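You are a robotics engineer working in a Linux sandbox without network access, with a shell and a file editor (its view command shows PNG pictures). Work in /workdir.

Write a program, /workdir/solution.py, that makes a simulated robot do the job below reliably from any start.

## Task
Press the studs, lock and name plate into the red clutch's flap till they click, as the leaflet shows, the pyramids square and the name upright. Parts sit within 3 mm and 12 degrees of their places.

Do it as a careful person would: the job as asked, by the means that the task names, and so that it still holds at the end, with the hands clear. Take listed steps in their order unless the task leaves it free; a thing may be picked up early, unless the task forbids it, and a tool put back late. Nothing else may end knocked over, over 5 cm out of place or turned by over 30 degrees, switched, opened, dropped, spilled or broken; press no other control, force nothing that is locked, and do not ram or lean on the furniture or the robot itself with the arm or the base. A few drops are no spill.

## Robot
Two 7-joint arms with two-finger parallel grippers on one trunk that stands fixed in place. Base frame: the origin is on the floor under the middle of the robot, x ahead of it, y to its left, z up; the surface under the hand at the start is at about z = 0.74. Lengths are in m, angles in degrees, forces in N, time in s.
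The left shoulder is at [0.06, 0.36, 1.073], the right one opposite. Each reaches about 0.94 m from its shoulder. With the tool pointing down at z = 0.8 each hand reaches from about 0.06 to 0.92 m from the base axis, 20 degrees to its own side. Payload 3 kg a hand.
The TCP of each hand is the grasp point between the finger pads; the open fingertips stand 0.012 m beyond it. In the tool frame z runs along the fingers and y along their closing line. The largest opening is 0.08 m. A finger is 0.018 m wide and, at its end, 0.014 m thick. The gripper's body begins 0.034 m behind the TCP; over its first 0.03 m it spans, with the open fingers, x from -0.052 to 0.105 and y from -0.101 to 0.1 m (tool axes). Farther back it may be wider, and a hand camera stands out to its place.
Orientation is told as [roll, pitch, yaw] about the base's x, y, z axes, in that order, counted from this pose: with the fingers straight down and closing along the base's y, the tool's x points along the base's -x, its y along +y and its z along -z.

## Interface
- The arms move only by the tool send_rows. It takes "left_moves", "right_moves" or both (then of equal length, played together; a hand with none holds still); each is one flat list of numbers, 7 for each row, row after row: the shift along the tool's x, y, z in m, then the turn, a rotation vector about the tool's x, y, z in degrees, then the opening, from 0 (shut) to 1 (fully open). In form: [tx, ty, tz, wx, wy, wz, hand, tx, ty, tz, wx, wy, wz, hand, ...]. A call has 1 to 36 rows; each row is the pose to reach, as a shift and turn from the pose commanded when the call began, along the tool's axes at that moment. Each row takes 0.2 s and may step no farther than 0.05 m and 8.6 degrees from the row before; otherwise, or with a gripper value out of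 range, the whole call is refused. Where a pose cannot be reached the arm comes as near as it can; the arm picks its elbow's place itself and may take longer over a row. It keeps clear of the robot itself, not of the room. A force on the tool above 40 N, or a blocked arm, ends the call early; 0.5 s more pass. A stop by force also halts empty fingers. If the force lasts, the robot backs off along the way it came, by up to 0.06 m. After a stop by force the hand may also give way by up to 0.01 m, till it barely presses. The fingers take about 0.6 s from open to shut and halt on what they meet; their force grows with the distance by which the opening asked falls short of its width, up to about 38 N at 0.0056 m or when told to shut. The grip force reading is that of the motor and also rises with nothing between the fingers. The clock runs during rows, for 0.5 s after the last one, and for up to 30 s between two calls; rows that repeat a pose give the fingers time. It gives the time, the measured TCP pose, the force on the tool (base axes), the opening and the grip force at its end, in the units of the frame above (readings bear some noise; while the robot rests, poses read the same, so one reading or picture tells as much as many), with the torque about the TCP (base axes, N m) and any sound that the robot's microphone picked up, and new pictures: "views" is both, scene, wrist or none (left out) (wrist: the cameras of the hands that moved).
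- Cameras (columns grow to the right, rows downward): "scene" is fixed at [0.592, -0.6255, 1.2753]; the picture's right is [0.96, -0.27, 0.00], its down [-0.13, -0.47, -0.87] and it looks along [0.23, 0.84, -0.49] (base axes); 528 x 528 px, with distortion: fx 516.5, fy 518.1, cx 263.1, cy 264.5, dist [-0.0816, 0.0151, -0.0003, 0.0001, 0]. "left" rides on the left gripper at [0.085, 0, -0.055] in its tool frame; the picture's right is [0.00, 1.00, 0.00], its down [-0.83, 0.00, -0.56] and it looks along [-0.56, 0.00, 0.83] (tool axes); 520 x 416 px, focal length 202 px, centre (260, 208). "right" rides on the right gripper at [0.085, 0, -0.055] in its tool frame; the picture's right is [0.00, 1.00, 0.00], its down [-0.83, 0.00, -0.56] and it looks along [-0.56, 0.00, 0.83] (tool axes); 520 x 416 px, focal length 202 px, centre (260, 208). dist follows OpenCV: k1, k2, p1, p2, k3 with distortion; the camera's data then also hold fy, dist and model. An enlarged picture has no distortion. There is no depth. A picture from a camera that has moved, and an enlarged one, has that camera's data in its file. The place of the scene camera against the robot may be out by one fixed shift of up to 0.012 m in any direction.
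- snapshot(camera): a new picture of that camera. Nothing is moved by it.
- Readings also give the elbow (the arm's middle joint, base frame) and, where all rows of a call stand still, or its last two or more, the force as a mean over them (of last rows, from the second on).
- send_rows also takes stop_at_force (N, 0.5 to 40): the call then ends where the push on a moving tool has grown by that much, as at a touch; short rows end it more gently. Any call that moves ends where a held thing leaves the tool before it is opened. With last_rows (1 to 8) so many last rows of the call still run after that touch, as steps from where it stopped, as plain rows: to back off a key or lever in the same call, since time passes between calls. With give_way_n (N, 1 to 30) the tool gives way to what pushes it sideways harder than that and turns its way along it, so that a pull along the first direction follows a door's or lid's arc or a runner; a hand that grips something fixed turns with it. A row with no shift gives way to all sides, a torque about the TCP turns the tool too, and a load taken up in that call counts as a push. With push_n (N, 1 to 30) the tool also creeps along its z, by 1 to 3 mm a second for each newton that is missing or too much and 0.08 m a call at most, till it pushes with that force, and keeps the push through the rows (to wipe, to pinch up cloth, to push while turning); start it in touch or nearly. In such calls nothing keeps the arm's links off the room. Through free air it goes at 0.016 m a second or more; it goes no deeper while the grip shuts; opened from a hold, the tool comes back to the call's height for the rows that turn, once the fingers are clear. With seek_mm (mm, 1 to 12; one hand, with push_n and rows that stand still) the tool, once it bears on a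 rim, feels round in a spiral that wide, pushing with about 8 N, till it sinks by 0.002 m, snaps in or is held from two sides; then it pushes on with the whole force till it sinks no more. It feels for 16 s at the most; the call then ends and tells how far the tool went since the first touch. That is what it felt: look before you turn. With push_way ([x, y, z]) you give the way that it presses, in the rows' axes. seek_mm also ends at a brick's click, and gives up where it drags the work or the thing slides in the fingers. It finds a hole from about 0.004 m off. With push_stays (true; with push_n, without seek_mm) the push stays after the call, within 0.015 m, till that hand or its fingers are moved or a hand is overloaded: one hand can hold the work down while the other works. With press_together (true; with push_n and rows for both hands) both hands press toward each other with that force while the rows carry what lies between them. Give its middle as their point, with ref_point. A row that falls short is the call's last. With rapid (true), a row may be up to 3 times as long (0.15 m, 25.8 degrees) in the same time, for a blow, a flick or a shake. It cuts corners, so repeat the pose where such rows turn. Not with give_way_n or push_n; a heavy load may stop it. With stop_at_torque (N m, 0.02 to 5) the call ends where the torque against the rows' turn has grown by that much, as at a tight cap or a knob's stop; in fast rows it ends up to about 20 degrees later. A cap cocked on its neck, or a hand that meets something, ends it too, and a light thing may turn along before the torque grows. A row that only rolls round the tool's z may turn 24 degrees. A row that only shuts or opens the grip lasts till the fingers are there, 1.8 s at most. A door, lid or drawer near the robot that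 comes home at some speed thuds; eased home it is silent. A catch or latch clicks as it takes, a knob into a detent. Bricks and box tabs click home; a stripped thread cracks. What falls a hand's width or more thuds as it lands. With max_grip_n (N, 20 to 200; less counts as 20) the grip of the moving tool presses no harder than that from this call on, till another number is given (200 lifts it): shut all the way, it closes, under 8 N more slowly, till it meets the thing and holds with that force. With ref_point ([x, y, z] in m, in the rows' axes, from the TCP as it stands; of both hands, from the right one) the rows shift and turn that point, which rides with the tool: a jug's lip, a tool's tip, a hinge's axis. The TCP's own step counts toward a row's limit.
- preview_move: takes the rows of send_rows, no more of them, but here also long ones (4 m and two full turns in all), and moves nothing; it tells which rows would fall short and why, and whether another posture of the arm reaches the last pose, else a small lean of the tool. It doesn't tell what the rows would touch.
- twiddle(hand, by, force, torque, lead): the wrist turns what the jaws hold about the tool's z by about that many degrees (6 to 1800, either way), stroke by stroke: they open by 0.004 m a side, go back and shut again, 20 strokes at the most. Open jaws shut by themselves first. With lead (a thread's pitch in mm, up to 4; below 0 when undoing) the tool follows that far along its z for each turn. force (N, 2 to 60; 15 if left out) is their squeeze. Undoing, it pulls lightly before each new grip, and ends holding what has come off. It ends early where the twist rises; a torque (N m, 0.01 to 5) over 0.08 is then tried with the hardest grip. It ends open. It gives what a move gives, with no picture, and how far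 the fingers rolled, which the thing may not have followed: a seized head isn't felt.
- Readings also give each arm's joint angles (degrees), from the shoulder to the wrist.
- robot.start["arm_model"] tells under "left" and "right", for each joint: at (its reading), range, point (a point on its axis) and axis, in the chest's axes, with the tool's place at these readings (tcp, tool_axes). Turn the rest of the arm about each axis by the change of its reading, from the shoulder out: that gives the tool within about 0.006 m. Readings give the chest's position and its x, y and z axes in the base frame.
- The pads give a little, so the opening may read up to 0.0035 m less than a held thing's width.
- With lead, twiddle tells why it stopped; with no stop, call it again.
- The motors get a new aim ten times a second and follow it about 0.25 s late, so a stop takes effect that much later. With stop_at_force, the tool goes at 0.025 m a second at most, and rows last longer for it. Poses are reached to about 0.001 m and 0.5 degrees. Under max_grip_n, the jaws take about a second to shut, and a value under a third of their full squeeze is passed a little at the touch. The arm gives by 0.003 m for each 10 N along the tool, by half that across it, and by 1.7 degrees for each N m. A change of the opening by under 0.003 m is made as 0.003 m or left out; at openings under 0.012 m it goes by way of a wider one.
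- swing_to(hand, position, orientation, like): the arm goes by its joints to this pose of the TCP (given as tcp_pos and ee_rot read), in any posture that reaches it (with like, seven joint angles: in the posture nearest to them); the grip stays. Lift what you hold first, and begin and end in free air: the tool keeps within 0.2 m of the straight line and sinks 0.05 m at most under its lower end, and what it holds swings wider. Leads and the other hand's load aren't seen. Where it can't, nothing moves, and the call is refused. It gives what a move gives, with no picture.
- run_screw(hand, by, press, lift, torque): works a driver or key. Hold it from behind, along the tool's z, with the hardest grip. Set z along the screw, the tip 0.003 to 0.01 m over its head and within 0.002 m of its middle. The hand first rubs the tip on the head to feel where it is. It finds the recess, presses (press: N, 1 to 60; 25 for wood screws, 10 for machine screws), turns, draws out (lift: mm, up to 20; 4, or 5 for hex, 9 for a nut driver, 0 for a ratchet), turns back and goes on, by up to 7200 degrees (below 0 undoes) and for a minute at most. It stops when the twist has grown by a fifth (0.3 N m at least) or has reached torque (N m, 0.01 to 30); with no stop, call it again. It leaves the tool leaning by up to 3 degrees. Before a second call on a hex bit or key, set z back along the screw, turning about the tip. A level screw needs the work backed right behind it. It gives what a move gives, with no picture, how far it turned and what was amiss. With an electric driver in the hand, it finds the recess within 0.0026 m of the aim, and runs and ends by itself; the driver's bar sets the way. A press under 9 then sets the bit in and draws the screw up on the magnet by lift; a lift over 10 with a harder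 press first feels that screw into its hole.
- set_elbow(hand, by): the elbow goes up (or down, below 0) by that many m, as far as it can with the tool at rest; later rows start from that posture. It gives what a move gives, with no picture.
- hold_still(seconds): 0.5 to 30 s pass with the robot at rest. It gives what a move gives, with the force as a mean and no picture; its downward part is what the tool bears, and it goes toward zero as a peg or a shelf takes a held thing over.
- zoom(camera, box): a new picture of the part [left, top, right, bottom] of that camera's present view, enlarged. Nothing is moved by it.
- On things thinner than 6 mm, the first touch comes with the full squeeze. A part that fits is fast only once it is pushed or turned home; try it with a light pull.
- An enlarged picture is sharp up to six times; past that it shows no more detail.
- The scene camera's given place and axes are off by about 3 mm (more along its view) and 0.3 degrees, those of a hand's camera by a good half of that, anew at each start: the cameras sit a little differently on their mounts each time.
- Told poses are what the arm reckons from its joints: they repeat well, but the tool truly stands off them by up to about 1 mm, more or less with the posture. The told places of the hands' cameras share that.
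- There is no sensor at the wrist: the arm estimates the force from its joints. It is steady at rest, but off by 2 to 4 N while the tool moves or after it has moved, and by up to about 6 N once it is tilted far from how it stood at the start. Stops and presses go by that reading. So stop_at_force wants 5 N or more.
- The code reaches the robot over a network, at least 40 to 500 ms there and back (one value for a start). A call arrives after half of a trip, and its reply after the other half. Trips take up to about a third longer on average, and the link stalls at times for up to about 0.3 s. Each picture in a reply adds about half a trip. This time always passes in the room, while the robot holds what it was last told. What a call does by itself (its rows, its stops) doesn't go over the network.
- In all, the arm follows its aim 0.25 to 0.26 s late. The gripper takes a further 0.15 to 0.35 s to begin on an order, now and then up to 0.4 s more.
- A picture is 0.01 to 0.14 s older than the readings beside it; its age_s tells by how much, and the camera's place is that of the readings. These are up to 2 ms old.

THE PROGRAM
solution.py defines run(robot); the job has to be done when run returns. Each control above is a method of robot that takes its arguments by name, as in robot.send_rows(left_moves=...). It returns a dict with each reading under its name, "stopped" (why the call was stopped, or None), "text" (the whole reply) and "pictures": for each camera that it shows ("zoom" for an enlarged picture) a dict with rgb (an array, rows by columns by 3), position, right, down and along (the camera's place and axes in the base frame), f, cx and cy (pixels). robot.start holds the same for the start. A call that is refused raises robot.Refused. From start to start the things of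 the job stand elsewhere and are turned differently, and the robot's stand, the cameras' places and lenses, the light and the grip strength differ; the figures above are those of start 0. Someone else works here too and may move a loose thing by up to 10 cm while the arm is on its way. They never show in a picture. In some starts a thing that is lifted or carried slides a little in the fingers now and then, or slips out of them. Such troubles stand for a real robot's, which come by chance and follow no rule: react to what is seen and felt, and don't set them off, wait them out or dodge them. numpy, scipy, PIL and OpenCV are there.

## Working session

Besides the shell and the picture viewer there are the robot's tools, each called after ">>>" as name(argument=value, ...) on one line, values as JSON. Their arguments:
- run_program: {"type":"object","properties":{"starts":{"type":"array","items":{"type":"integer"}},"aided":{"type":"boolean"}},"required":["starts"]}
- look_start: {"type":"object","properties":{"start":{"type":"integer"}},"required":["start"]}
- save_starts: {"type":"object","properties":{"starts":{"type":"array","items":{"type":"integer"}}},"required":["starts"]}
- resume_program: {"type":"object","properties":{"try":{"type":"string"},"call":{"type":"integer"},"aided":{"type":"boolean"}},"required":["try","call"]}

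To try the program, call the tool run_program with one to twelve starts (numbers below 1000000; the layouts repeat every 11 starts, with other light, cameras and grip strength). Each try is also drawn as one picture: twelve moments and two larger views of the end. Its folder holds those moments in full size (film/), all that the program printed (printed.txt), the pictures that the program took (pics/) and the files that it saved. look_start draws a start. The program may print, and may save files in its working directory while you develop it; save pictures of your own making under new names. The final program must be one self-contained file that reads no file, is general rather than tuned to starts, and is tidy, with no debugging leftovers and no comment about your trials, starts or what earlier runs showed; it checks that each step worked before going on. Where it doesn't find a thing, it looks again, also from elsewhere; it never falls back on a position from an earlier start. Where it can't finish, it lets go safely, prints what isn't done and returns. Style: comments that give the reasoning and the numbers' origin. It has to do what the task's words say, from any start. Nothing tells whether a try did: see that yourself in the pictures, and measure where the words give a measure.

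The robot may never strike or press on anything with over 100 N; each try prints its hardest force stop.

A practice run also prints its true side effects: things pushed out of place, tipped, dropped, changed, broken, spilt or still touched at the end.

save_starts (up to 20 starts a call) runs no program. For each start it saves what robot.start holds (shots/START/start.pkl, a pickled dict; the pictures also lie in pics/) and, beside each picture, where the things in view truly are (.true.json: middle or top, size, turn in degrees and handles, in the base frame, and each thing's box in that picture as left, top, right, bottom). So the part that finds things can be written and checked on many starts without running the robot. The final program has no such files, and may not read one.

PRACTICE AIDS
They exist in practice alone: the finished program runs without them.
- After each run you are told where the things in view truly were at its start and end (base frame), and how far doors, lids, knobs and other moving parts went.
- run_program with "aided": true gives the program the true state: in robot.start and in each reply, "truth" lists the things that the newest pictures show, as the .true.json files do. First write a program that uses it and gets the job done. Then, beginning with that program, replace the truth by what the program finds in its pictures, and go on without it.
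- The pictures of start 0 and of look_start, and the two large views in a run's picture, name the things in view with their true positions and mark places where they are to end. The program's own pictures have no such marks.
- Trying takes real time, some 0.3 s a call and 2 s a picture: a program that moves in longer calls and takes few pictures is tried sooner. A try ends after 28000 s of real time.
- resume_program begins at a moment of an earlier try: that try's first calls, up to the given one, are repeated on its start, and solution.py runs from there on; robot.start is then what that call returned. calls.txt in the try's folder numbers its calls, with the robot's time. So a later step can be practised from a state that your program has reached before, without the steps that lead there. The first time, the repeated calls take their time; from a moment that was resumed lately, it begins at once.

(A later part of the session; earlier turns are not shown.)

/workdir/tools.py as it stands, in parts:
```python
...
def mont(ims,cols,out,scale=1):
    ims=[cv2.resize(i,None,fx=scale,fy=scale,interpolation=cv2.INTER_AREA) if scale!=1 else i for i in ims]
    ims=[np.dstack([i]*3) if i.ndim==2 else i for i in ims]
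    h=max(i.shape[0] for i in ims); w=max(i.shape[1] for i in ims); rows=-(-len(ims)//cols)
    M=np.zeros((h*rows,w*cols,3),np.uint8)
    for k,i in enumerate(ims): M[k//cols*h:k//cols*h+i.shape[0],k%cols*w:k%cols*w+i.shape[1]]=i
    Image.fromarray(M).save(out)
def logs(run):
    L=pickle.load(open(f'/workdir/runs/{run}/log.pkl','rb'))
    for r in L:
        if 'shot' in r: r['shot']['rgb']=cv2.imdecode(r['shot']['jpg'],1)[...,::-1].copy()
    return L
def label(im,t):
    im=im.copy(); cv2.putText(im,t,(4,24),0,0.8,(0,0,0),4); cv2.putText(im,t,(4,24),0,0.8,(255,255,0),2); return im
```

```bash
cd /workdir && cat p5_job.py
```

```text
# ---------------------------------------------------------------------------------- the job

CRUISE = 46 * MM    # TCP over the flap at which a carried pin clears the lock by 7 mm
HOVER = 28 * MM     # from this far over its goal a hand sees it past the fingers
PROUD = 1.2 * MM    # a part stands this high in the flap's holes till it is pressed
ENTERED = 4.8 * MM  # on the leather it would stand a whole pin high
RAILS = (0.016, 0.235)                          # the middle of the rails at either end, on the flap
CLEARING = (-0.21, 0, -FLAP_OVER_TABLE)         # the bare table in front of the mat, on the flap
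SPARE_TRIES = 14    # for each step of the leaflet; a fallen part may take four


class Job:
    def __init__(self, robot):
        self.hands = [Hand(robot, "left"), Hand(robot, "right")]
        self.flap, self.parts = None, []
        self.places = [Place(kind, level(place)) for kind in STEPS for place in kind.places]
        self.busy = None        # the part that is being handled
        self.last_seen = None   # where to look first for a missing part
        self.chance = np.random.default_rng(0)      # so that a grip that failed isn't just repeated

    def open_places(self, kind):
        return [place for place in self.places if place.kind is kind and not (place.part and place.part.home)]

    def stand_of(self, part):
        return next((place for place in self.places if place.part is part), None)

    def blocks(self, point, reach=0.15):
        """What stands near a point, but for a part at that very point."""
        blocks = [Block(self.flap * level(np.array(each[:3]) * MM), np.array(each[3:]) * MM) for each in BOARD]
        blocks += [part.block for part in self.parts if apart(part.pose.p, point) > 5 * MM]
        return [block for block in blocks if block.beside(point) < reach]

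    # -- getting about

    def park(self, hand):
        """Back from the board and out to the hand's own side, clear of the other arm's work."""
        y = hand.side * max(0.34, hand.side * self.flap.p[1] + 0.38)
        spot = Pose(np.array([self.flap.p[0] - 0.24, y, self.flap.p[2] + 0.14]), lean(0, TILTS[0]))
        if np.linalg.norm(hand.aim.p - spot.p) > 0.02:
            hand.travel(spot, self.flap.p[2] + CRUISE)

    def bring(self, hand, pose):
        for other in self.hands:
            if other is not hand:
                self.park(other)
        hand.travel(pose, self.flap.p[2] + CRUISE)

    def view(self, point, width=None, aside=(0, 0)):
        """A picture of a point from 0.15 m over the flap, or from so far aside of that, past the
        open fingers of the nearer hand. To look back toward the robot, the hand leans less."""
        hand = min(self.hands, key=lambda hand: apart(hand.shoulder, point))
        camera = np.array([point[0] + aside[0] - 0.015, point[1] + aside[1], self.flap.p[2] + 0.145])
        for back, tilt in itertools.product(np.arange(0, 0.3, 0.02), range(0 if aside[0] > 0 else DOWN_VIEW, -1, -8)):
            R = lean(0, tilt)
            pose = Pose(camera - back * toward(bearing(camera - hand.shoulder)) - R @ hand.mount.p, R)
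            if hand.reaches(pose):
                hand.gap = FULL
                self.bring(hand, pose)
                return hand.look(point, width)
        raise Trouble(f"no hand can look at {point.round(2)}")

    # -- finding things

    def survey(self):
        """Find the clutch from high up."""
        for x, y in ((0.66, 0.25), (0.5, 0.2), (0.6, 0.45)):
            found = []
            for hand in self.hands:
                hand.travel(Pose(np.array([x, hand.side * y, TABLE + 0.26]), lean(0, DOWN_VIEW)), TABLE + 0.2)
                found.append(find_clutch(hand.look(), TABLE + FLAP_OVER_TABLE))
            if any(found):
                self.flap = max(filter(None, found), key=lambda clutch: clutch[0])[1]
                return
        raise Trouble("the clutch is not to be seen")

    def find_flap(self):
        """Set the flap's pose from its holes. Its outline alone is good to about 7 mm, which
        will do to tell that it has stayed where it was once most holes are filled."""
        free = sum(len(place.kind.pins) for place in self.places if not place.part)
        for back in (0, 0.02, -0.02):
            picture = self.view(self.flap([back, 0, 0]), 0.235)
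            clutch = find_clutch(picture, self.flap.p[2])
            if clutch:
                flap, holes = fit_flap(picture, clutch[1], 0.02)
                note("flap", picture, flap=flap, holes=len(holes))  # DEV
                if len(holes) >= np.clip(free - 3, 1, 5):
                    self.set_flap(picture, flap, np.zeros(3))
                    return
                if free < 5 and apart(clutch[1].p, self.flap.p) < 10 * MM:
                    return
                self.flap = clutch[1]
        raise Trouble("the flap's holes are not to be seen")

    def set_flap(self, picture, flap, spot):
        """Pictures tell heights poorly, so the height stays; what counts is the line of sight
        to a spot on the flap. The parts in it go along."""
        seen = flap(spot)
        self.flap = flap.moved(picture.on_level(picture.project(seen), self.flap.p[2]) - seen)
        for place in self.places:
            if place.part:
                place.part.pose = self.flap * place.on_flap.moved((0 if place.part.home else PROUD) * UP)

    def touch_flap(self):
        """Each arm errs in height by up to 1 mm and the table's height is known only roughly: too
        much for a 5 mm shoulder. So each hand touches the flap, between the rows of holes."""
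        heights = {}
        for hand in self.hands:
            R = lean(self.flap.yaw, TILTS[0])
            spot = Pose(self.flap([-0.015, hand.side * 0.07, 0]) - R @ TOE, R)
            hand.gap = 0.02
            self.bring(hand, spot.moved(12 * MM * UP))
            if not hand.feel(spot.moved(-16 * MM * UP), TOUCH):
                raise Trouble("the flap is not where it was seen")
            heights[hand] = hand.tool(TOE)[2]
            hand.glide(hand.aim.moved(12 * MM * UP))
        note("heights", seen=self.flap.p[2] * 1000, felt=np.array(list(heights.values())) * 1000)  # DEV
        self.flap.p[2] = np.mean(list(heights.values()))
        for hand, height in heights.items():
            hand.correct((self.flap.p[2] - height) * UP)

    def missing(self, kind):
        return sum(part.kind is kind for part in self.parts) < len(kind.places)

    def find_loose_parts(self):
        self.parts = [part for part in self.parts if self.stand_of(part)]
        for shift in (0, 0.05, -0.03):
            for end in (1, -1):
                picture = self.view(self.flap([RAILS[0], end * (RAILS[1] + shift), -FLAP_OVER_RAIL]), 0.235)
                for part in find_parts(picture, self.flap.p[2] - FLAP_OVER_RAIL):
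                    if all(apart(part.pose.p, known.pose.p) > 10 * MM for known in self.parts):
                        self.parts.append(part)
                note("rails", picture, count=len(self.parts))  # DEV
            if not any(map(self.missing, STEPS)):
                return

    def search(self, kind):
        """Look for a missing part where it was last seen, then all over the mat and the table."""
        tour = self.flap(grid((0.04, -0.2), (0, 0.27, -0.27), [0]))
        first, checked = tour[0] if self.last_seen is None else self.last_seen, []
        for spot in [first, *sorted(tour, key=lambda spot: apart(spot, first))]:
            picture = self.view(spot)
            points = find_strays(picture, kind, self.parts, self.blocks(spot, 1))
            note("search", picture, kind=kind, points=np.array(points) * 1000)  # DEV
            for point in sorted(points, key=lambda point: apart(point, first)):
                if apart(point, spot) < 0.22 and all(apart(point, other) > 12 * MM for other in checked):
                    checked.append(point)
                    if self.examine(kind, point):
                        return True
        return False

    def examine(self, kind, point):
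        """Look at a point from above and from three sides; if the part lies there, take note of it."""
        pictures = [self.view(point, 0.12)]
        points = find_strays(pictures[0], kind, self.parts, self.blocks(point))
        note("top", pictures[0], kind=kind, points=np.array(points) * 1000)  # DEV
        points = [each for each in points if apart(each, point) < 25 * MM]
        if not points:
            return False
        point = min(points, key=lambda each: apart(each, point))
        along = 0.115 if point[0] < self.flap.p[0] - 0.12 else -0.115
        for aside in ((0, 0.115), (along, 0), (0, -0.115)):
            pictures.append(self.view(point, 0.12, aside))
            note("side", pictures[-1])  # DEV
        point = triangulate(pictures, kind, point, self.parts)
        pose, fit = fit_lying(pictures, kind, point, self.blocks(point, 0.08))
        note("lying", pictures[-1], kind=kind, part=pose, point=point * 1000, tilt=angle(pose.R[:, 2], UP), fit=fit)  # DEV
        if fit < PRESENT:
            return False
        self.parts.append(Part(kind, pose, stray=True))
        for place in self.open_places(kind):
            seat = self.flap * place.on_flap
            square = not kind.repeat or abs(wrap(pose.yaw - seat.yaw, kind.repeat)) < 20
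            if not place.part and square and np.linalg.norm(pose.p - seat.p) < 3.5 * MM and angle(pose.R[:, 2], UP) < 1:
                place.part = self.parts[-1] = Part(kind, seat.moved(PROUD * UP))
        return True

    # -- one carry

    def take(self, part, leg):
        """Grip a part where it is."""
        hand, kind = leg.hand, part.kind
        self.busy, self.last_seen = part, part.pose.p
        hand.gap = leg.width + WIDE
        self.bring(hand, (part.pose * leg.grip).moved(HOVER * UP))
        picture = hand.look(part.pose.p, 0.1)
        seen, fit = fit_near(picture, kind, part.pose, yaw=0 if self.stand_of(part) else 10)
        note("take", picture, kind=kind, part=seen, was=part.pose, fit=fit)  # DEV
        if fit > PRESENT:
            part.pose = seen
        elif not part.stray:    # a lying part may show poorly from one side
            raise Trouble(f"the {kind.name} is not where it was")
        if leg.play < WIDE:
            hand.grip(leg.width + leg.play)
        hand.feel(part.pose * leg.grip, 2 * TOUCH, 4 * MM)
        if not hand.at(part.pose * leg.grip):
            raise Trouble(f"the fingers met something on the way to the {kind.name}")
        hand.clicked = False
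        hand.grip(0)
        # The pads give by 1.3 mm. A part on its way to the table may turn between them.
        note("gripped", hand.look(hand.tool.p, 0.1), kind=kind, part=part.pose, opening=hand.opening * 1000, width=leg.width * 1000)  # DEV
        if (abs(hand.opening + 1.3 * MM - leg.width) > 2 * MM) if leg.place else hand.opening < 3 * MM:
            raise Trouble(f"the fingers did not close on the {kind.name}")

    def lift(self, part, hand):
        """Draw the gripped part straight out; the fingers have centred it between them."""
        if self.stand_of(part):
            self.stand_of(part).part = None
        hand.load = hand.tool.inverse() * part.pose
        hand.load.p[1] -= hand.load(CORE)[1]
        hand.aim = Pose(hand.tool.p, hand.aim.R)
        hand.glide(hand.aim.moved(12 * MM * UP), pace=6 * MM)

    def give(self, part, leg):
        """Set the held part's pins into the holes of the leg's place."""
        hand, kind, place = leg.hand, part.kind, leg.place

        def tool_at(rise):
            seat = self.flap * place.on_flap
            R = lean(seat.yaw + leg.heading, leg.tilt)
            return Pose(seat.p + rise * UP - R @ hand.load.p, R)

        def height():
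            return hand.tool(hand.load.p)[2] - self.flap.p[2]

        for back in (-6 * MM, 0, 6 * MM):     # so that the part doesn't hide its holes
            self.bring(hand, tool_at(HOVER + 2 * MM).moved(-(kind.half[0] + back) * toward(self.flap.yaw + leg.heading)))
            picture = hand.look(hand.tool(hand.load.p + [0.01, 0, 0]), 0.12)
            flap, holes = fit_flap(picture, self.flap, 10 * MM)     # each press may shift the loose clutch
            note("give", picture, kind=kind, part=Pose(hand.tool(hand.load.p), flap.R), flap=flap, holes=len(holes), held=hand.load.p)  # DEV
            if not holes:
                continue
            self.set_flap(picture, flap, place.on_flap.p)
            hand.glide(tool_at(PIN + 3 * MM), pace=10 * MM)
            hand.feel(tool_at(-3 * MM), TOUCH)
            note("touch", at=(hand.tool(hand.load.p) - self.flap(place.on_flap.p)) * 1000, stopped=bool(hand.stopped))  # DEV
            if height() > 2.5 * PROUD:      # a pin that only rubs in its hole goes on at a second touch
                hand.feel(tool_at(-3 * MM), TOUCH)
                note("touch2", at=(hand.tool(hand.load.p) - self.flap(place.on_flap.p)) * 1000, stopped=bool(hand.stopped))  # DEV
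            if height() > ENTERED:
                hand.send([hand.aim] * 5, push_n=9, push_way=[float(v) for v in hand.aim.R.T @ -UP], seek_mm=4)
                hand.aim = hand.tool
                note("seek", at=(hand.tool(hand.load.p) - self.flap(place.on_flap.p)) * 1000)  # DEV
            if height() < ENTERED or hand.clicked:
                hand.load, place.part = None, part
                part.pose, part.stray = self.flap * place.on_flap.moved(PROUD * UP), False
                return
        raise Trouble(f"the {kind.name} did not find its hole")

    def press(self, part, hand):
        """The stretched arm is stiffer along itself than upward, so a press straight down would
        also shove the clutch away: aim a little toward the shoulder. Each new press is firmer."""
        way = -UP - 0.05 * toward(bearing(hand.tool.p - hand.shoulder))
        before = hand.tool.p  # DEV
        hand.feel(hand.aim.moved(30 * MM * way), min(34, part.kind.press + 5 * part.presses), 2.5 * MM)
        note("press", moved=(hand.tool.p - before) * 1000, click=hand.clicked, force=True)  # DEV
        part.home, part.presses = hand.clicked, part.presses + 1

    def let_go(self, hand, play=NARROW):
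        """Open by little, as the neighbours are close, and rise with no load on the part."""
        hand.aim, hand.load = hand.tool, None
        hand.grip(min(FULL, hand.opening + 1.3 * MM + play))
        hand.glide(hand.aim.moved(12 * MM * UP), pace=6 * MM)

    def lay_down(self, part, hand, tilt):
        """Put the held part on the table. Turned sideways, the arm allows the hand every lean."""
        spot = self.flap(CLEARING)
        R = lean(bearing(spot - hand.shoulder) + 70 * hand.side, tilt)
        lowest = (np.vstack([hand_points(0.02), hand.load(part.kind.points)]) @ R[2]).min()
        down = Pose(spot - R @ hand.load(CORE) * [1, 1, 0] - lowest * UP, R)
        self.bring(hand, down.moved(10 * MM * UP))
        hand.feel(down.moved(-8 * MM * UP), TOUCH)
        note("laid", at=(hand.tool.p - down.p) * 1000, stopped=bool(hand.stopped))  # DEV
        self.let_go(hand, 14 * MM)
        self.last_seen = spot

    def forget(self):
        """The part that was being handled has to be found anew."""
        if self.busy and not self.busy.home:
            if self.stand_of(self.busy):
                self.stand_of(self.busy).part = None
            self.parts.remove(self.busy)
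        self.busy = None

    # -- the steps

    def carry(self, kind):
        """Bring one part of a kind home, or else to where that can be done from."""
        part, legs = Planner(self, kind).next_route()
        for leg in legs:
            note("LEG", kind=kind, hand=leg.hand.name, out=leg.hand.outward(part.pose * leg.grip), grip=leg.grip.p * 1000, off=angle((part.pose * leg.grip).R[:, 2], -UP), play=leg.play * 1000, tilt=float(leg.tilt), give=leg.heading, to=leg.place and leg.place.on_flap.p[:2] * 1000, cost=leg.cost)  # DEV
            self.take(part, leg)
            if not leg.place:
                self.lift(part, leg.hand)
                self.lay_down(part, leg.hand, leg.tilt)
                self.forget()
                return
            if leg.place.part is not part:
                self.lift(part, leg.hand)
                self.give(part, leg)
            if leg is legs[-1]:
                self.press(part, leg.hand)
            self.let_go(leg.hand)
        self.busy = None

    def free_hands(self):
        """After trouble: put down what is still carried, open, and rise."""
        for hand in self.hands:
            hand.aim = hand.tool
            if hand.load:
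                self.lay_down(self.busy, hand, TILTS[0])
            elif hand.gap == 0:
                self.last_seen = hand.tool.p
                self.let_go(hand, SNUG)
        self.forget()

    def take_stock(self):
        """After trouble: see whether the clutch, and the rails with it, are where they were."""
        before = self.flap
        try:
            self.find_flap()
        except Trouble:
            height = self.flap.p[2]
            self.survey()
            self.flap.p[2] = height
            self.find_flap()
        if apart(before.p, self.flap.p) > 8 * MM:
            self.find_loose_parts()

    def complete(self, kind):
        """One step of the leaflet."""
        upset = False
        for _ in range(len(kind.places) + SPARE_TRIES):
            try:
                if upset:
                    self.free_hands()
                    self.take_stock()
                    upset = False
                if not self.open_places(kind):
                    return
                if any(part.presses > 3 and not part.home for part in self.parts):
                    break
                if self.missing(kind) and not self.search(kind):
                    print(f"A {kind.name} is nowhere to be seen.")
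                    break
                self.carry(kind)
            except Trouble as trouble:
                print(f"Trying again, as {trouble}.")
                note("trouble", text=True, what=str(trouble))  # DEV
                upset = True
        raise Trouble(f"not every {kind.name} has clicked home")

    def inspect(self):
        """The task allows 3 mm and 12 degrees."""
        picture = self.view(self.flap.p, 0.235)
        seats = [self.flap * place.on_flap for place in self.places]
        fits = [fit_near(picture, place.kind, seat, 6 * MM, 20) for place, seat in zip(self.places, seats)]
        shift = np.median([pose.p - seat.p for (pose, _), seat in zip(fits, seats)], axis=0)
        note("end", picture, off=np.array([apart(pose.p, seat.p + shift) for (pose, _), seat in zip(fits, seats)]) * 1000, yaw=np.array([wrap(pose.yaw - seat.yaw) for (pose, _), seat in zip(fits, seats)]))  # DEV
        for place, seat, (pose, fit) in zip(self.places, seats, fits):
            if fit < PRESENT or apart(pose.p, seat.p + shift) > 3 * MM or abs(wrap(pose.yaw - seat.yaw)) > 12:
                print(f"The {place.kind.name} at {seat.p[:2].round(3)} clicked, but doesn't look right.")

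    def work(self):
        self.survey()
        for hand in self.hands:
            hand.calibrate()
        self.find_flap()
        self.touch_flap()
        self.find_loose_parts()
        for kind in STEPS:
            self.complete(kind)
        self.inspect()

    def finish(self):
        if self.flap:
            self.free_hands()
            for hand in self.hands:
                self.park(hand)


def run(robot):
    robot = watched(robot)  # DEV
    job = Job(robot)
    for stage in (job.work, job.finish):
        try:
            stage()
        except (Trouble, robot.Refused) as trouble:
            print(f"Stopped, as {trouble}.")
    left = [f"{len(job.open_places(kind))} x {kind.name}" for kind in STEPS if job.open_places(kind)]
    print("Not done: " + ", ".join(left) + "." if left else "All parts have clicked home.")
    robot.save()  # DEV
```

```bash
cd /workdir && cat devtail.py exp10.py build.sh tools.py t3.py; ls runs | tail -20
```

```text
# ---- development logging
import pickle
np.set_printoptions(precision=1, suppress=True, linewidth=220)
LOG, WATCH, TEXT = [], [], []


def say(*a):
    TEXT.append(" ".join(str(x) for x in a))
    open("log.txt", "a").write(TEXT[-1] + "\n")


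class watched:
    def __init__(s, robot):
        s.robot, s.start, s.Refused, s.truth, s.calls, s.last, s.shot = robot, robot.start, robot.Refused, [], 0, robot.start, None
        WATCH[:] = [s]

    def __getattr__(s, name):
        def call(**kw):
            r = getattr(s.robot, name)(**kw)
            s.calls += 1
            if r.get("pictures"):
                s.truth = r.get("truth", [])
                s.shot = list(r["pictures"].values())[0]
            if "time" in r and name not in ("zoom", "snapshot"):
                s.last = r
                extra = [l for l in r["text"].split("\n") if not l.startswith(("left_", "right_", "time", "chest", "left joints", "right joints", "stops so far"))
                         and "changed by as much as was asked" not in l and l != "heard: snap"]
                if extra:
                    say(f"   [{s.calls}] {r['time']}", extra)
            return r
        return call

    def save(s):
        pickle.dump(LOG, open("log.pkl", "wb"))


def note(tag, picture=None, **kw):
    w = WATCH[0]
    out, rec = [], dict(tag=tag, call=w.calls, time=w.last["time"])
    for k, v in kw.items():
        if k == "text":
            continue
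        if k == "force":
            out.append(f"F={w.last['left_contact_force']},{w.last['right_contact_force']}")
            continue
        if isinstance(v, Kind):
            v = v.name
        if isinstance(v, Pose):
            rec[k] = (v.p, v.R)
            out.append(f"{k}={v.p * 1000}/{wrap(v.yaw):.1f}")
            continue
        rec[k] = v
        out.append(f"{k}={v * 1000 if k == 'held' else round(float(v), 2) if isinstance(v, float) else v}".replace("\n", ""))
    if picture is not None:
        shot = {k: v for k, v in w.shot.items() if k != "rgb"}
        shot["jpg"] = cv2.imencode(".jpg", w.shot["rgb"][..., ::-1], [cv2.IMWRITE_JPEG_QUALITY, 97, cv2.IMWRITE_JPEG_SAMPLING_FACTOR, cv2.IMWRITE_JPEG_SAMPLING_FACTOR_444])[1]
        mount = picture.tool.inverse() * picture.camera
        rec.update(shot=shot, tool=(picture.tool.p, picture.tool.R), mount=(mount.p, mount.R), opening=picture.opening, truth=w.truth)
        if "part" in kw and w.truth:
            T = [t for t in w.truth if t["name"] == kw["kind"].name]
            if T:
                t = min(T, key=lambda t: np.linalg.norm(np.array(t["centre"]) - kw["part"].p))
                base = np.array([*t["centre"][:2], t["foot_top_z"][0] + PIN])
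                if t["tilt"] > 10:
                    base = np.array(t["centre"]) - kw["part"].R[:, 2] * (kw["kind"].height - PIN) / 2
                out.append(f"TRUE-part={(base - kw['part'].p) * 1000} yaw {t['yaw']} tilt {t['tilt']}")
        if "flap" in kw and w.truth:
            for t in w.truth:
                if t["name"] == "box clutch":
                    out.append(f"TRUE-flap={(np.array([t['centre'][0] + .009, t['centre'][1], t['foot_top_z'][1]]) - kw['flap'].p) * 1000} yaw {t['yaw']}")
    LOG.append(rec)
    say(f"[{w.calls}] {w.last['time']} {tag}", *out)


# practice only: let go of each part once, somewhere on its way, to exercise the recovery
import os, re
NUMBER = int(re.findall(r"start(\d+)", os.getcwd())[-1])
RNG = np.random.default_rng(NUMBER)
ONLY = [[CONE], [NAME, LOCK], [DOME], [PYRAMID]][NUMBER % 4]
_give, _lay = Job.give, Job.lay_down


def give(self, part, leg):
    hand = leg.hand
    if not getattr(part, "born", False) and part in FIRST:
        FIRST.remove(part)
        top = Pose(np.r_[hand.aim.p[:2], self.flap.p[2] + CRUISE], hand.aim.R)
        f = RNG.choice([0, 0.03, 0.1, 0.3, 0.6, 0.9])
        goal = self.flap(leg.place.on_flap.p + [0, 0, CRUISE])
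        hand.glide(top)
        if f:
            hand.glide(top.moved(f * (goal - top.p) + [*RNG.normal(size=2) * 0.003, 0]))
        note("DROP", kind=part.kind, f=float(f), at=hand.tool.p * 1000)
        hand.gap = hand.opening + 0.008
        hand.send([hand.aim])
        hand.gap = 0
        hand.send([hand.aim])
    return _give(self, part, leg)


def work(self):
    self.survey()
    for hand in self.hands:
        hand.calibrate()
    self.find_flap(); self.touch_flap(); self.find_loose_parts()
    FIRST[:] = list(self.parts)
    for kind in ONLY:
        try:
            self.complete(kind)
        except Trouble as t:
            print("FAILED", t)
            self.free_hands()


FIRST = []
SPARE_TRIES = 24
Job.give, Job.work = give, work
#!/bin/bash
# build.sh dev -> solution.py with logging; build.sh -> the clean program
cd /workdir
if [ "$1" = dev ]; then cat p[1-9]_*.py devtail.py > solution.py; else cat p[1-9]_*.py | grep -v '# DEV$' > solution.py; fi
python3 -m py_compile solution.py && wc -l solution.py
import json, numpy as np, cv2
from PIL import Image
def load(path):
    c=json.load(open(path.replace('.png','.json')))
    c={k:(np.array(v) if isinstance(v,list) else v) for k,v in c.items()}
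    c['rgb']=np.array(Image.open(path).convert('RGB')); return c
def onplane(c,uv,z):
    uv=np.asarray(uv,float)
    d=c['along']+((uv[...,:1]-c['cx'])*c['right']+(uv[...,1:]-c['cy'])*c['down'])/c['f']
    return c['position']+d*((z-c['position'][2])/d[...,2:])
import pickle
def data(s): return pickle.load(open(f'/workdir/runs/009_start{s}/data.pkl','rb'))
def mont(ims,cols,out,scale=1):
    ims=[cv2.resize(i,None,fx=scale,fy=scale,interpolation=cv2.INTER_AREA) if scale!=1 else i for i in ims]
    ims=[np.dstack([i]*3) if i.ndim==2 else i for i in ims]
    h=max(i.shape[0] for i in ims); w=max(i.shape[1] for i in ims); rows=-(-len(ims)//cols)
    M=np.zeros((h*rows,w*cols,3),np.uint8)
    for k,i in enumerate(ims): M[k//cols*h:k//cols*h+i.shape[0],k%cols*w:k%cols*w+i.shape[1]]=i
    Image.fromarray(M).save(out)
def logs(run):
    L=pickle.load(open(f'/workdir/runs/{run}/log.pkl','rb'))
    for r in L:
        if 'shot' in r: r['shot']['rgb']=cv2.imdecode(r['shot']['jpg'],1)[...,::-1].copy()
    return L
def label(im,t):
    im=im.copy(); cv2.putText(im,t,(4,24),0,0.8,(0,0,0),4); cv2.putText(im,t,(4,24),0,0.8,(255,255,0),2); return im
exec(open('p1_kit.py').read()); exec(open('p2_vision.py').read())
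from tools import *
KIND={k.name:k for k in STEPS}
def pic(r): return Picture(r['shot'],Pose(*r['tool']),Pose(*r['mount']),r['opening'])
def cases():
    for run in ['017_start2','018_start6','019_start4','020_start9']:
        L=[r for r in logs(run) if r['tag']=='lying']
        for i in range(0,len(L),4):
            if L[i]['centre'][0]<1: yield run,L[i:i+4]
if __name__=='__main__':
    for colour in ('gold','silver','black'):
        ims=[]
        for run,rs in cases():
            k=KIND[rs[0]['kind']]
            if k.colour!=colour or (rs[0]['tilt']==0 and len(ims)>8): continue
            for r in rs:
                p=pic(r); R,G,B=p.rgb.transpose(2,0,1)+3
                c=(slice(100,316),slice(152,368))
                if colour=='gold': f=np.clip(np.log(G/B)/1.4,0,1)
                elif colour=='silver': f=np.clip(1-np.log((p.rgb.max(2)+3)/(p.rgb.min(2)+3))/0.7,0,1)
                else: f=np.clip(1-p.rgb.max(2)/np.median(p.rgb.max(2)),0,1)
                ims+=[np.clip((r['shot']['rgb'][c]/255.)**0.7*255,0,255).astype(np.uint8),(f[c]*255).astype(np.uint8)]
        mont(ims[:144],16,f'v/m_{colour}.png',0.55)
021_start106
021_start107
021_start108
021_start109
021_start110
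021_start111
021_start112
022_start2
023_start0
023_start2
023_start3
023_start6
024_start0
024_start1
024_start2
024_start3
024_start4
024_start5
024_start6
024_start7
```

```bash
cd /workdir; grep -v " side" runs/024_start1/log.txt | cut -c1-260 | head -90
```

```text
[9] 16.3 flap flap=[794.2 123.  790.1]/0.2 holes=14 TRUE-flap=[ 0.8 -1.  -0.1] yaw -90.0
[16] 32.3 heights seen=791.0 felt=[790.  790.7]
[19] 38.2 rails count=7
[22] 43.8 rails count=13
[22] 43.8 LEG kind=name plate hand=right out=14.56 grip=[-0.2  0.  16.2] off=26.0 play=8.0 tilt=26.0 give=0 to=[-31.   0.] cost=10.84
[24] 46.3 take kind=name plate part=[ 851.2 -153.6  763.9]/0.0 was=[ 851.2 -153.6  763.9]/0.1 fit=2.85 TRUE-part=[-0.2  0.6  0.1] yaw -90.0 tilt 0
[27] 50.4 gripped kind=name plate part=[ 851.2 -153.6  763.9]/0.0 opening=50.7 width=52.0 TRUE-part=[-0.2  0.6  0.1] yaw -90.0 tilt 0
[30] 54.0 DROP kind=name plate f=0.1 at=[ 844.6 -125.   835.7]
[32] 57.1 trouble what=the part slipped out of the right hand
[37] 65.8 flap flap=[794.  122.6 790.6]/0.1 holes=14 TRUE-flap=[ 1.  -0.6 -0.6] yaw -90.0
[40] 71.7 search kind=name plate points=[]
[42] 72.8 search kind=name plate points=[[842.9  13.9 758. ]]
[46] 81.5 top kind=name plate points=[]
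[48] 83.2 search kind=name plate points=[]
[51] 88.5 search kind=name plate points=[]
[54] 93.9 search kind=name plate points=[]
[56] 96.9 search kind=name plate points=[]
[58] 99.3 search kind=name plate points=[]
[58] 99.3 LEG kind=turn lock hand=right out=20.64 grip=[-0.2  0.  16.2] off=26.0 play=8.0 tilt=26.0 give=0 to=[-31.   0.] cost=10.97
[61] 105.4 take kind=turn lock part=[851.5 -67.1 763.9]/-0.4 was=[851.2 -67.4 763.9]/-0.3 fit=3.19 TRUE-part=[-0.5  0.1  0.1] yaw -90.0 tilt 0
[64] 109.4 gripped kind=turn lock part=[851.5 -67.1 763.9]/-0.4 opening=40.6 width=42.0 TRUE-part=[-0.5 -0.9  0.1] yaw -90.0 tilt 0
[67] 113.2 DROP kind=turn lock f=0.3 at=[821.1  -8.2 836.8]
[69] 115.9 trouble what=the part slipped out of the right hand
[75] 125.7 flap flap=[794.4 123.3 790.9]/0.2 holes=14 TRUE-flap=[ 0.6 -1.3 -0.9] yaw -90.0
[78] 131.9 search kind=turn lock points=[[822.3  -7.7 758. ]]
[80] 133.1 top kind=turn lock points=[[822.5  -8.8 758. ]]
[86] 138.7 lying kind=turn lock part=[821.6  -9.  757.5]/0.2 point=[822.7  -8.8 755.3] tilt=0.0 fit=3.34 TRUE-part=[ 0.4  0.  -0.5] yaw -90.0 tilt 4
[86] 138.7 trouble what=the fingers can't get at the turn lock
[89] 161.9 flap flap=[794.4 123.5 790.8]/0.2 holes=14 TRUE-flap=[ 0.6 -1.5 -0.8] yaw -90.0
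[89] 161.9 trouble what=the fingers can't get at the turn lock
[91] 163.4 flap flap=[794.4 123.3 790.9]/0.2 holes=14 TRUE-flap=[ 0.6 -1.3 -0.9] yaw -90.0
[91] 163.4 trouble what=the fingers can't get at the turn lock
[93] 164.9 flap flap=[794.2 123.2 790.7]/0.2 holes=14 TRUE-flap=[ 0.8 -1.2 -0.7] yaw -90.0
[93] 164.9 trouble what=the fingers can't get at the turn lock
[95] 166.4 flap flap=[794.3 123.3 790.9]/0.1 holes=14 TRUE-flap=[ 0.7 -1.3 -0.9] yaw -90.0
[95] 166.4 trouble what=the fingers can't get at the turn lock
[97] 167.8 flap flap=[794.4 123.3 790.9]/0.1 holes=14 TRUE-flap=[ 0.6 -1.3 -0.9] yaw -90.0
[97] 167.8 trouble what=the fingers can't get at the turn lock
[99] 169.3 flap flap=[794.4 123.3 791. ]/0.2 holes=14 TRUE-flap=[ 0.6 -1.3 -1. ] yaw -90.0
[99] 169.3 trouble what=the fingers can't get at the turn lock
[101] 170.8 flap flap=[794.3 123.3 790.9]/0.2 holes=14 TRUE-flap=[ 0.7 -1.3 -0.9] yaw -90.0
[101] 170.8 trouble what=the fingers can't get at the turn lock
[103] 172.2 flap flap=[794.3 123.3 790.8]/0.2 holes=14 TRUE-flap=[ 0.7 -1.3 -0.8] yaw -90.0
[103] 172.2 trouble what=the fingers can't get at the turn lock
[105] 173.7 flap flap=[794.3 123.2 790.8]/0.2 holes=14 TRUE-flap=[ 0.7 -1.2 -0.8] yaw -90.0
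[105] 173.7 trouble what=the fingers can't get at the turn lock
[107] 175.1 flap flap=[794.2 123.5 790.8]/0.2 holes=14 TRUE-flap=[ 0.8 -1.5 -0.8] yaw -90.0
[107] 175.1 trouble what=the fingers can't get at the turn lock
[109] 176.6 flap flap=[794.2 123.3 790.9]/0.1 holes=14 TRUE-flap=[ 0.8 -1.3 -0.9] yaw -90.0
[109] 176.6 trouble what=the fingers can't get at the turn lock
[111] 178.1 flap flap=[794.4 123.4 791. ]/0.2 holes=14 TRUE-flap=[ 0.6 -1.4 -1. ] yaw -90.0
[111] 178.1 trouble what=the fingers can't get at the turn lock
[113] 179.5 flap flap=[794.3 123.3 790.9]/0.2 holes=14 TRUE-flap=[ 0.7 -1.3 -0.9] yaw -90.0
[113] 179.5 trouble what=the fingers can't get at the turn lock
[115] 181.0 flap flap=[794.2 123.5 791. ]/0.1 holes=14 TRUE-flap=[ 0.8 -1.5 -1. ] yaw -90.0
[115] 181.0 trouble what=the fingers can't get at the turn lock
[117] 182.4 flap flap=[794.7 123.4 790.9]/0.2 holes=14 TRUE-flap=[ 0.3 -1.4 -0.9] yaw -90.0
[117] 182.4 trouble what=the fingers can't get at the turn lock
[119] 183.9 flap flap=[794.6 123.4 790.8]/0.2 holes=14 TRUE-flap=[ 0.4 -1.4 -0.8] yaw -90.0
[119] 183.9 trouble what=the fingers can't get at the turn lock
[121] 185.3 flap flap=[794.2 123.1 790.7]/0.1 holes=14 TRUE-flap=[ 0.8 -1.1 -0.7] yaw -90.0
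[121] 185.3 trouble what=the fingers can't get at the turn lock
[123] 186.7 flap flap=[794.4 123.3 790.9]/0.2 holes=14 TRUE-flap=[ 0.6 -1.3 -0.9] yaw -90.0
[123] 186.7 trouble what=the fingers can't get at the turn lock
[125] 188.2 flap flap=[794.3 123.  790.5]/0.1 holes=14 TRUE-flap=[ 0.7 -1.  -0.5] yaw -90.0
[125] 188.2 trouble what=the fingers can't get at the turn lock
[127] 189.6 flap flap=[794.3 123.2 790.6]/0.2 holes=14 TRUE-flap=[ 0.7 -1.2 -0.6] yaw -90.0
[127] 189.6 trouble what=the fingers can't get at the turn lock
[129] 191.3 flap flap=[794.4 123.2 790.6]/0.2 holes=14 TRUE-flap=[ 0.6 -1.2 -0.6] yaw -90.0
[129] 191.3 trouble what=the fingers can't get at the turn lock
[131] 192.7 flap flap=[794.3 123.3 791. ]/0.2 holes=14 TRUE-flap=[ 0.7 -1.3 -1. ] yaw -90.0
[131] 192.7 trouble what=the fingers can't get at the turn lock
[133] 194.2 flap flap=[794.2 123.5 790.7]/0.2 holes=14 TRUE-flap=[ 0.8 -1.5 -0.7] yaw -90.0
[133] 194.2 trouble what=the fingers can't get at the turn lock
```

```bash
cd /workdir && cat > t12.py <<'E'
import sys
from tools import *
run=sys.argv[1]; a,b=int(sys.argv[2]),int(sys.argv[3]); tags=sys.argv[4].split(',') if len(sys.argv)>4 else None
L=[r for r in logs(run) if 'shot' in r and a<=r['call']<=b and (not tags or r['tag'] in tags)]
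mont([label(r['shot']['rgb'],f"{r['call']} {r['tag']}") for r in L],min(4,len(L)),'v/m.png',0.9 if len(L)<=8 else 0.7)
E
python3 t12.py 024_start1 40 86 search,top,lying
```

```text
(no output)
```

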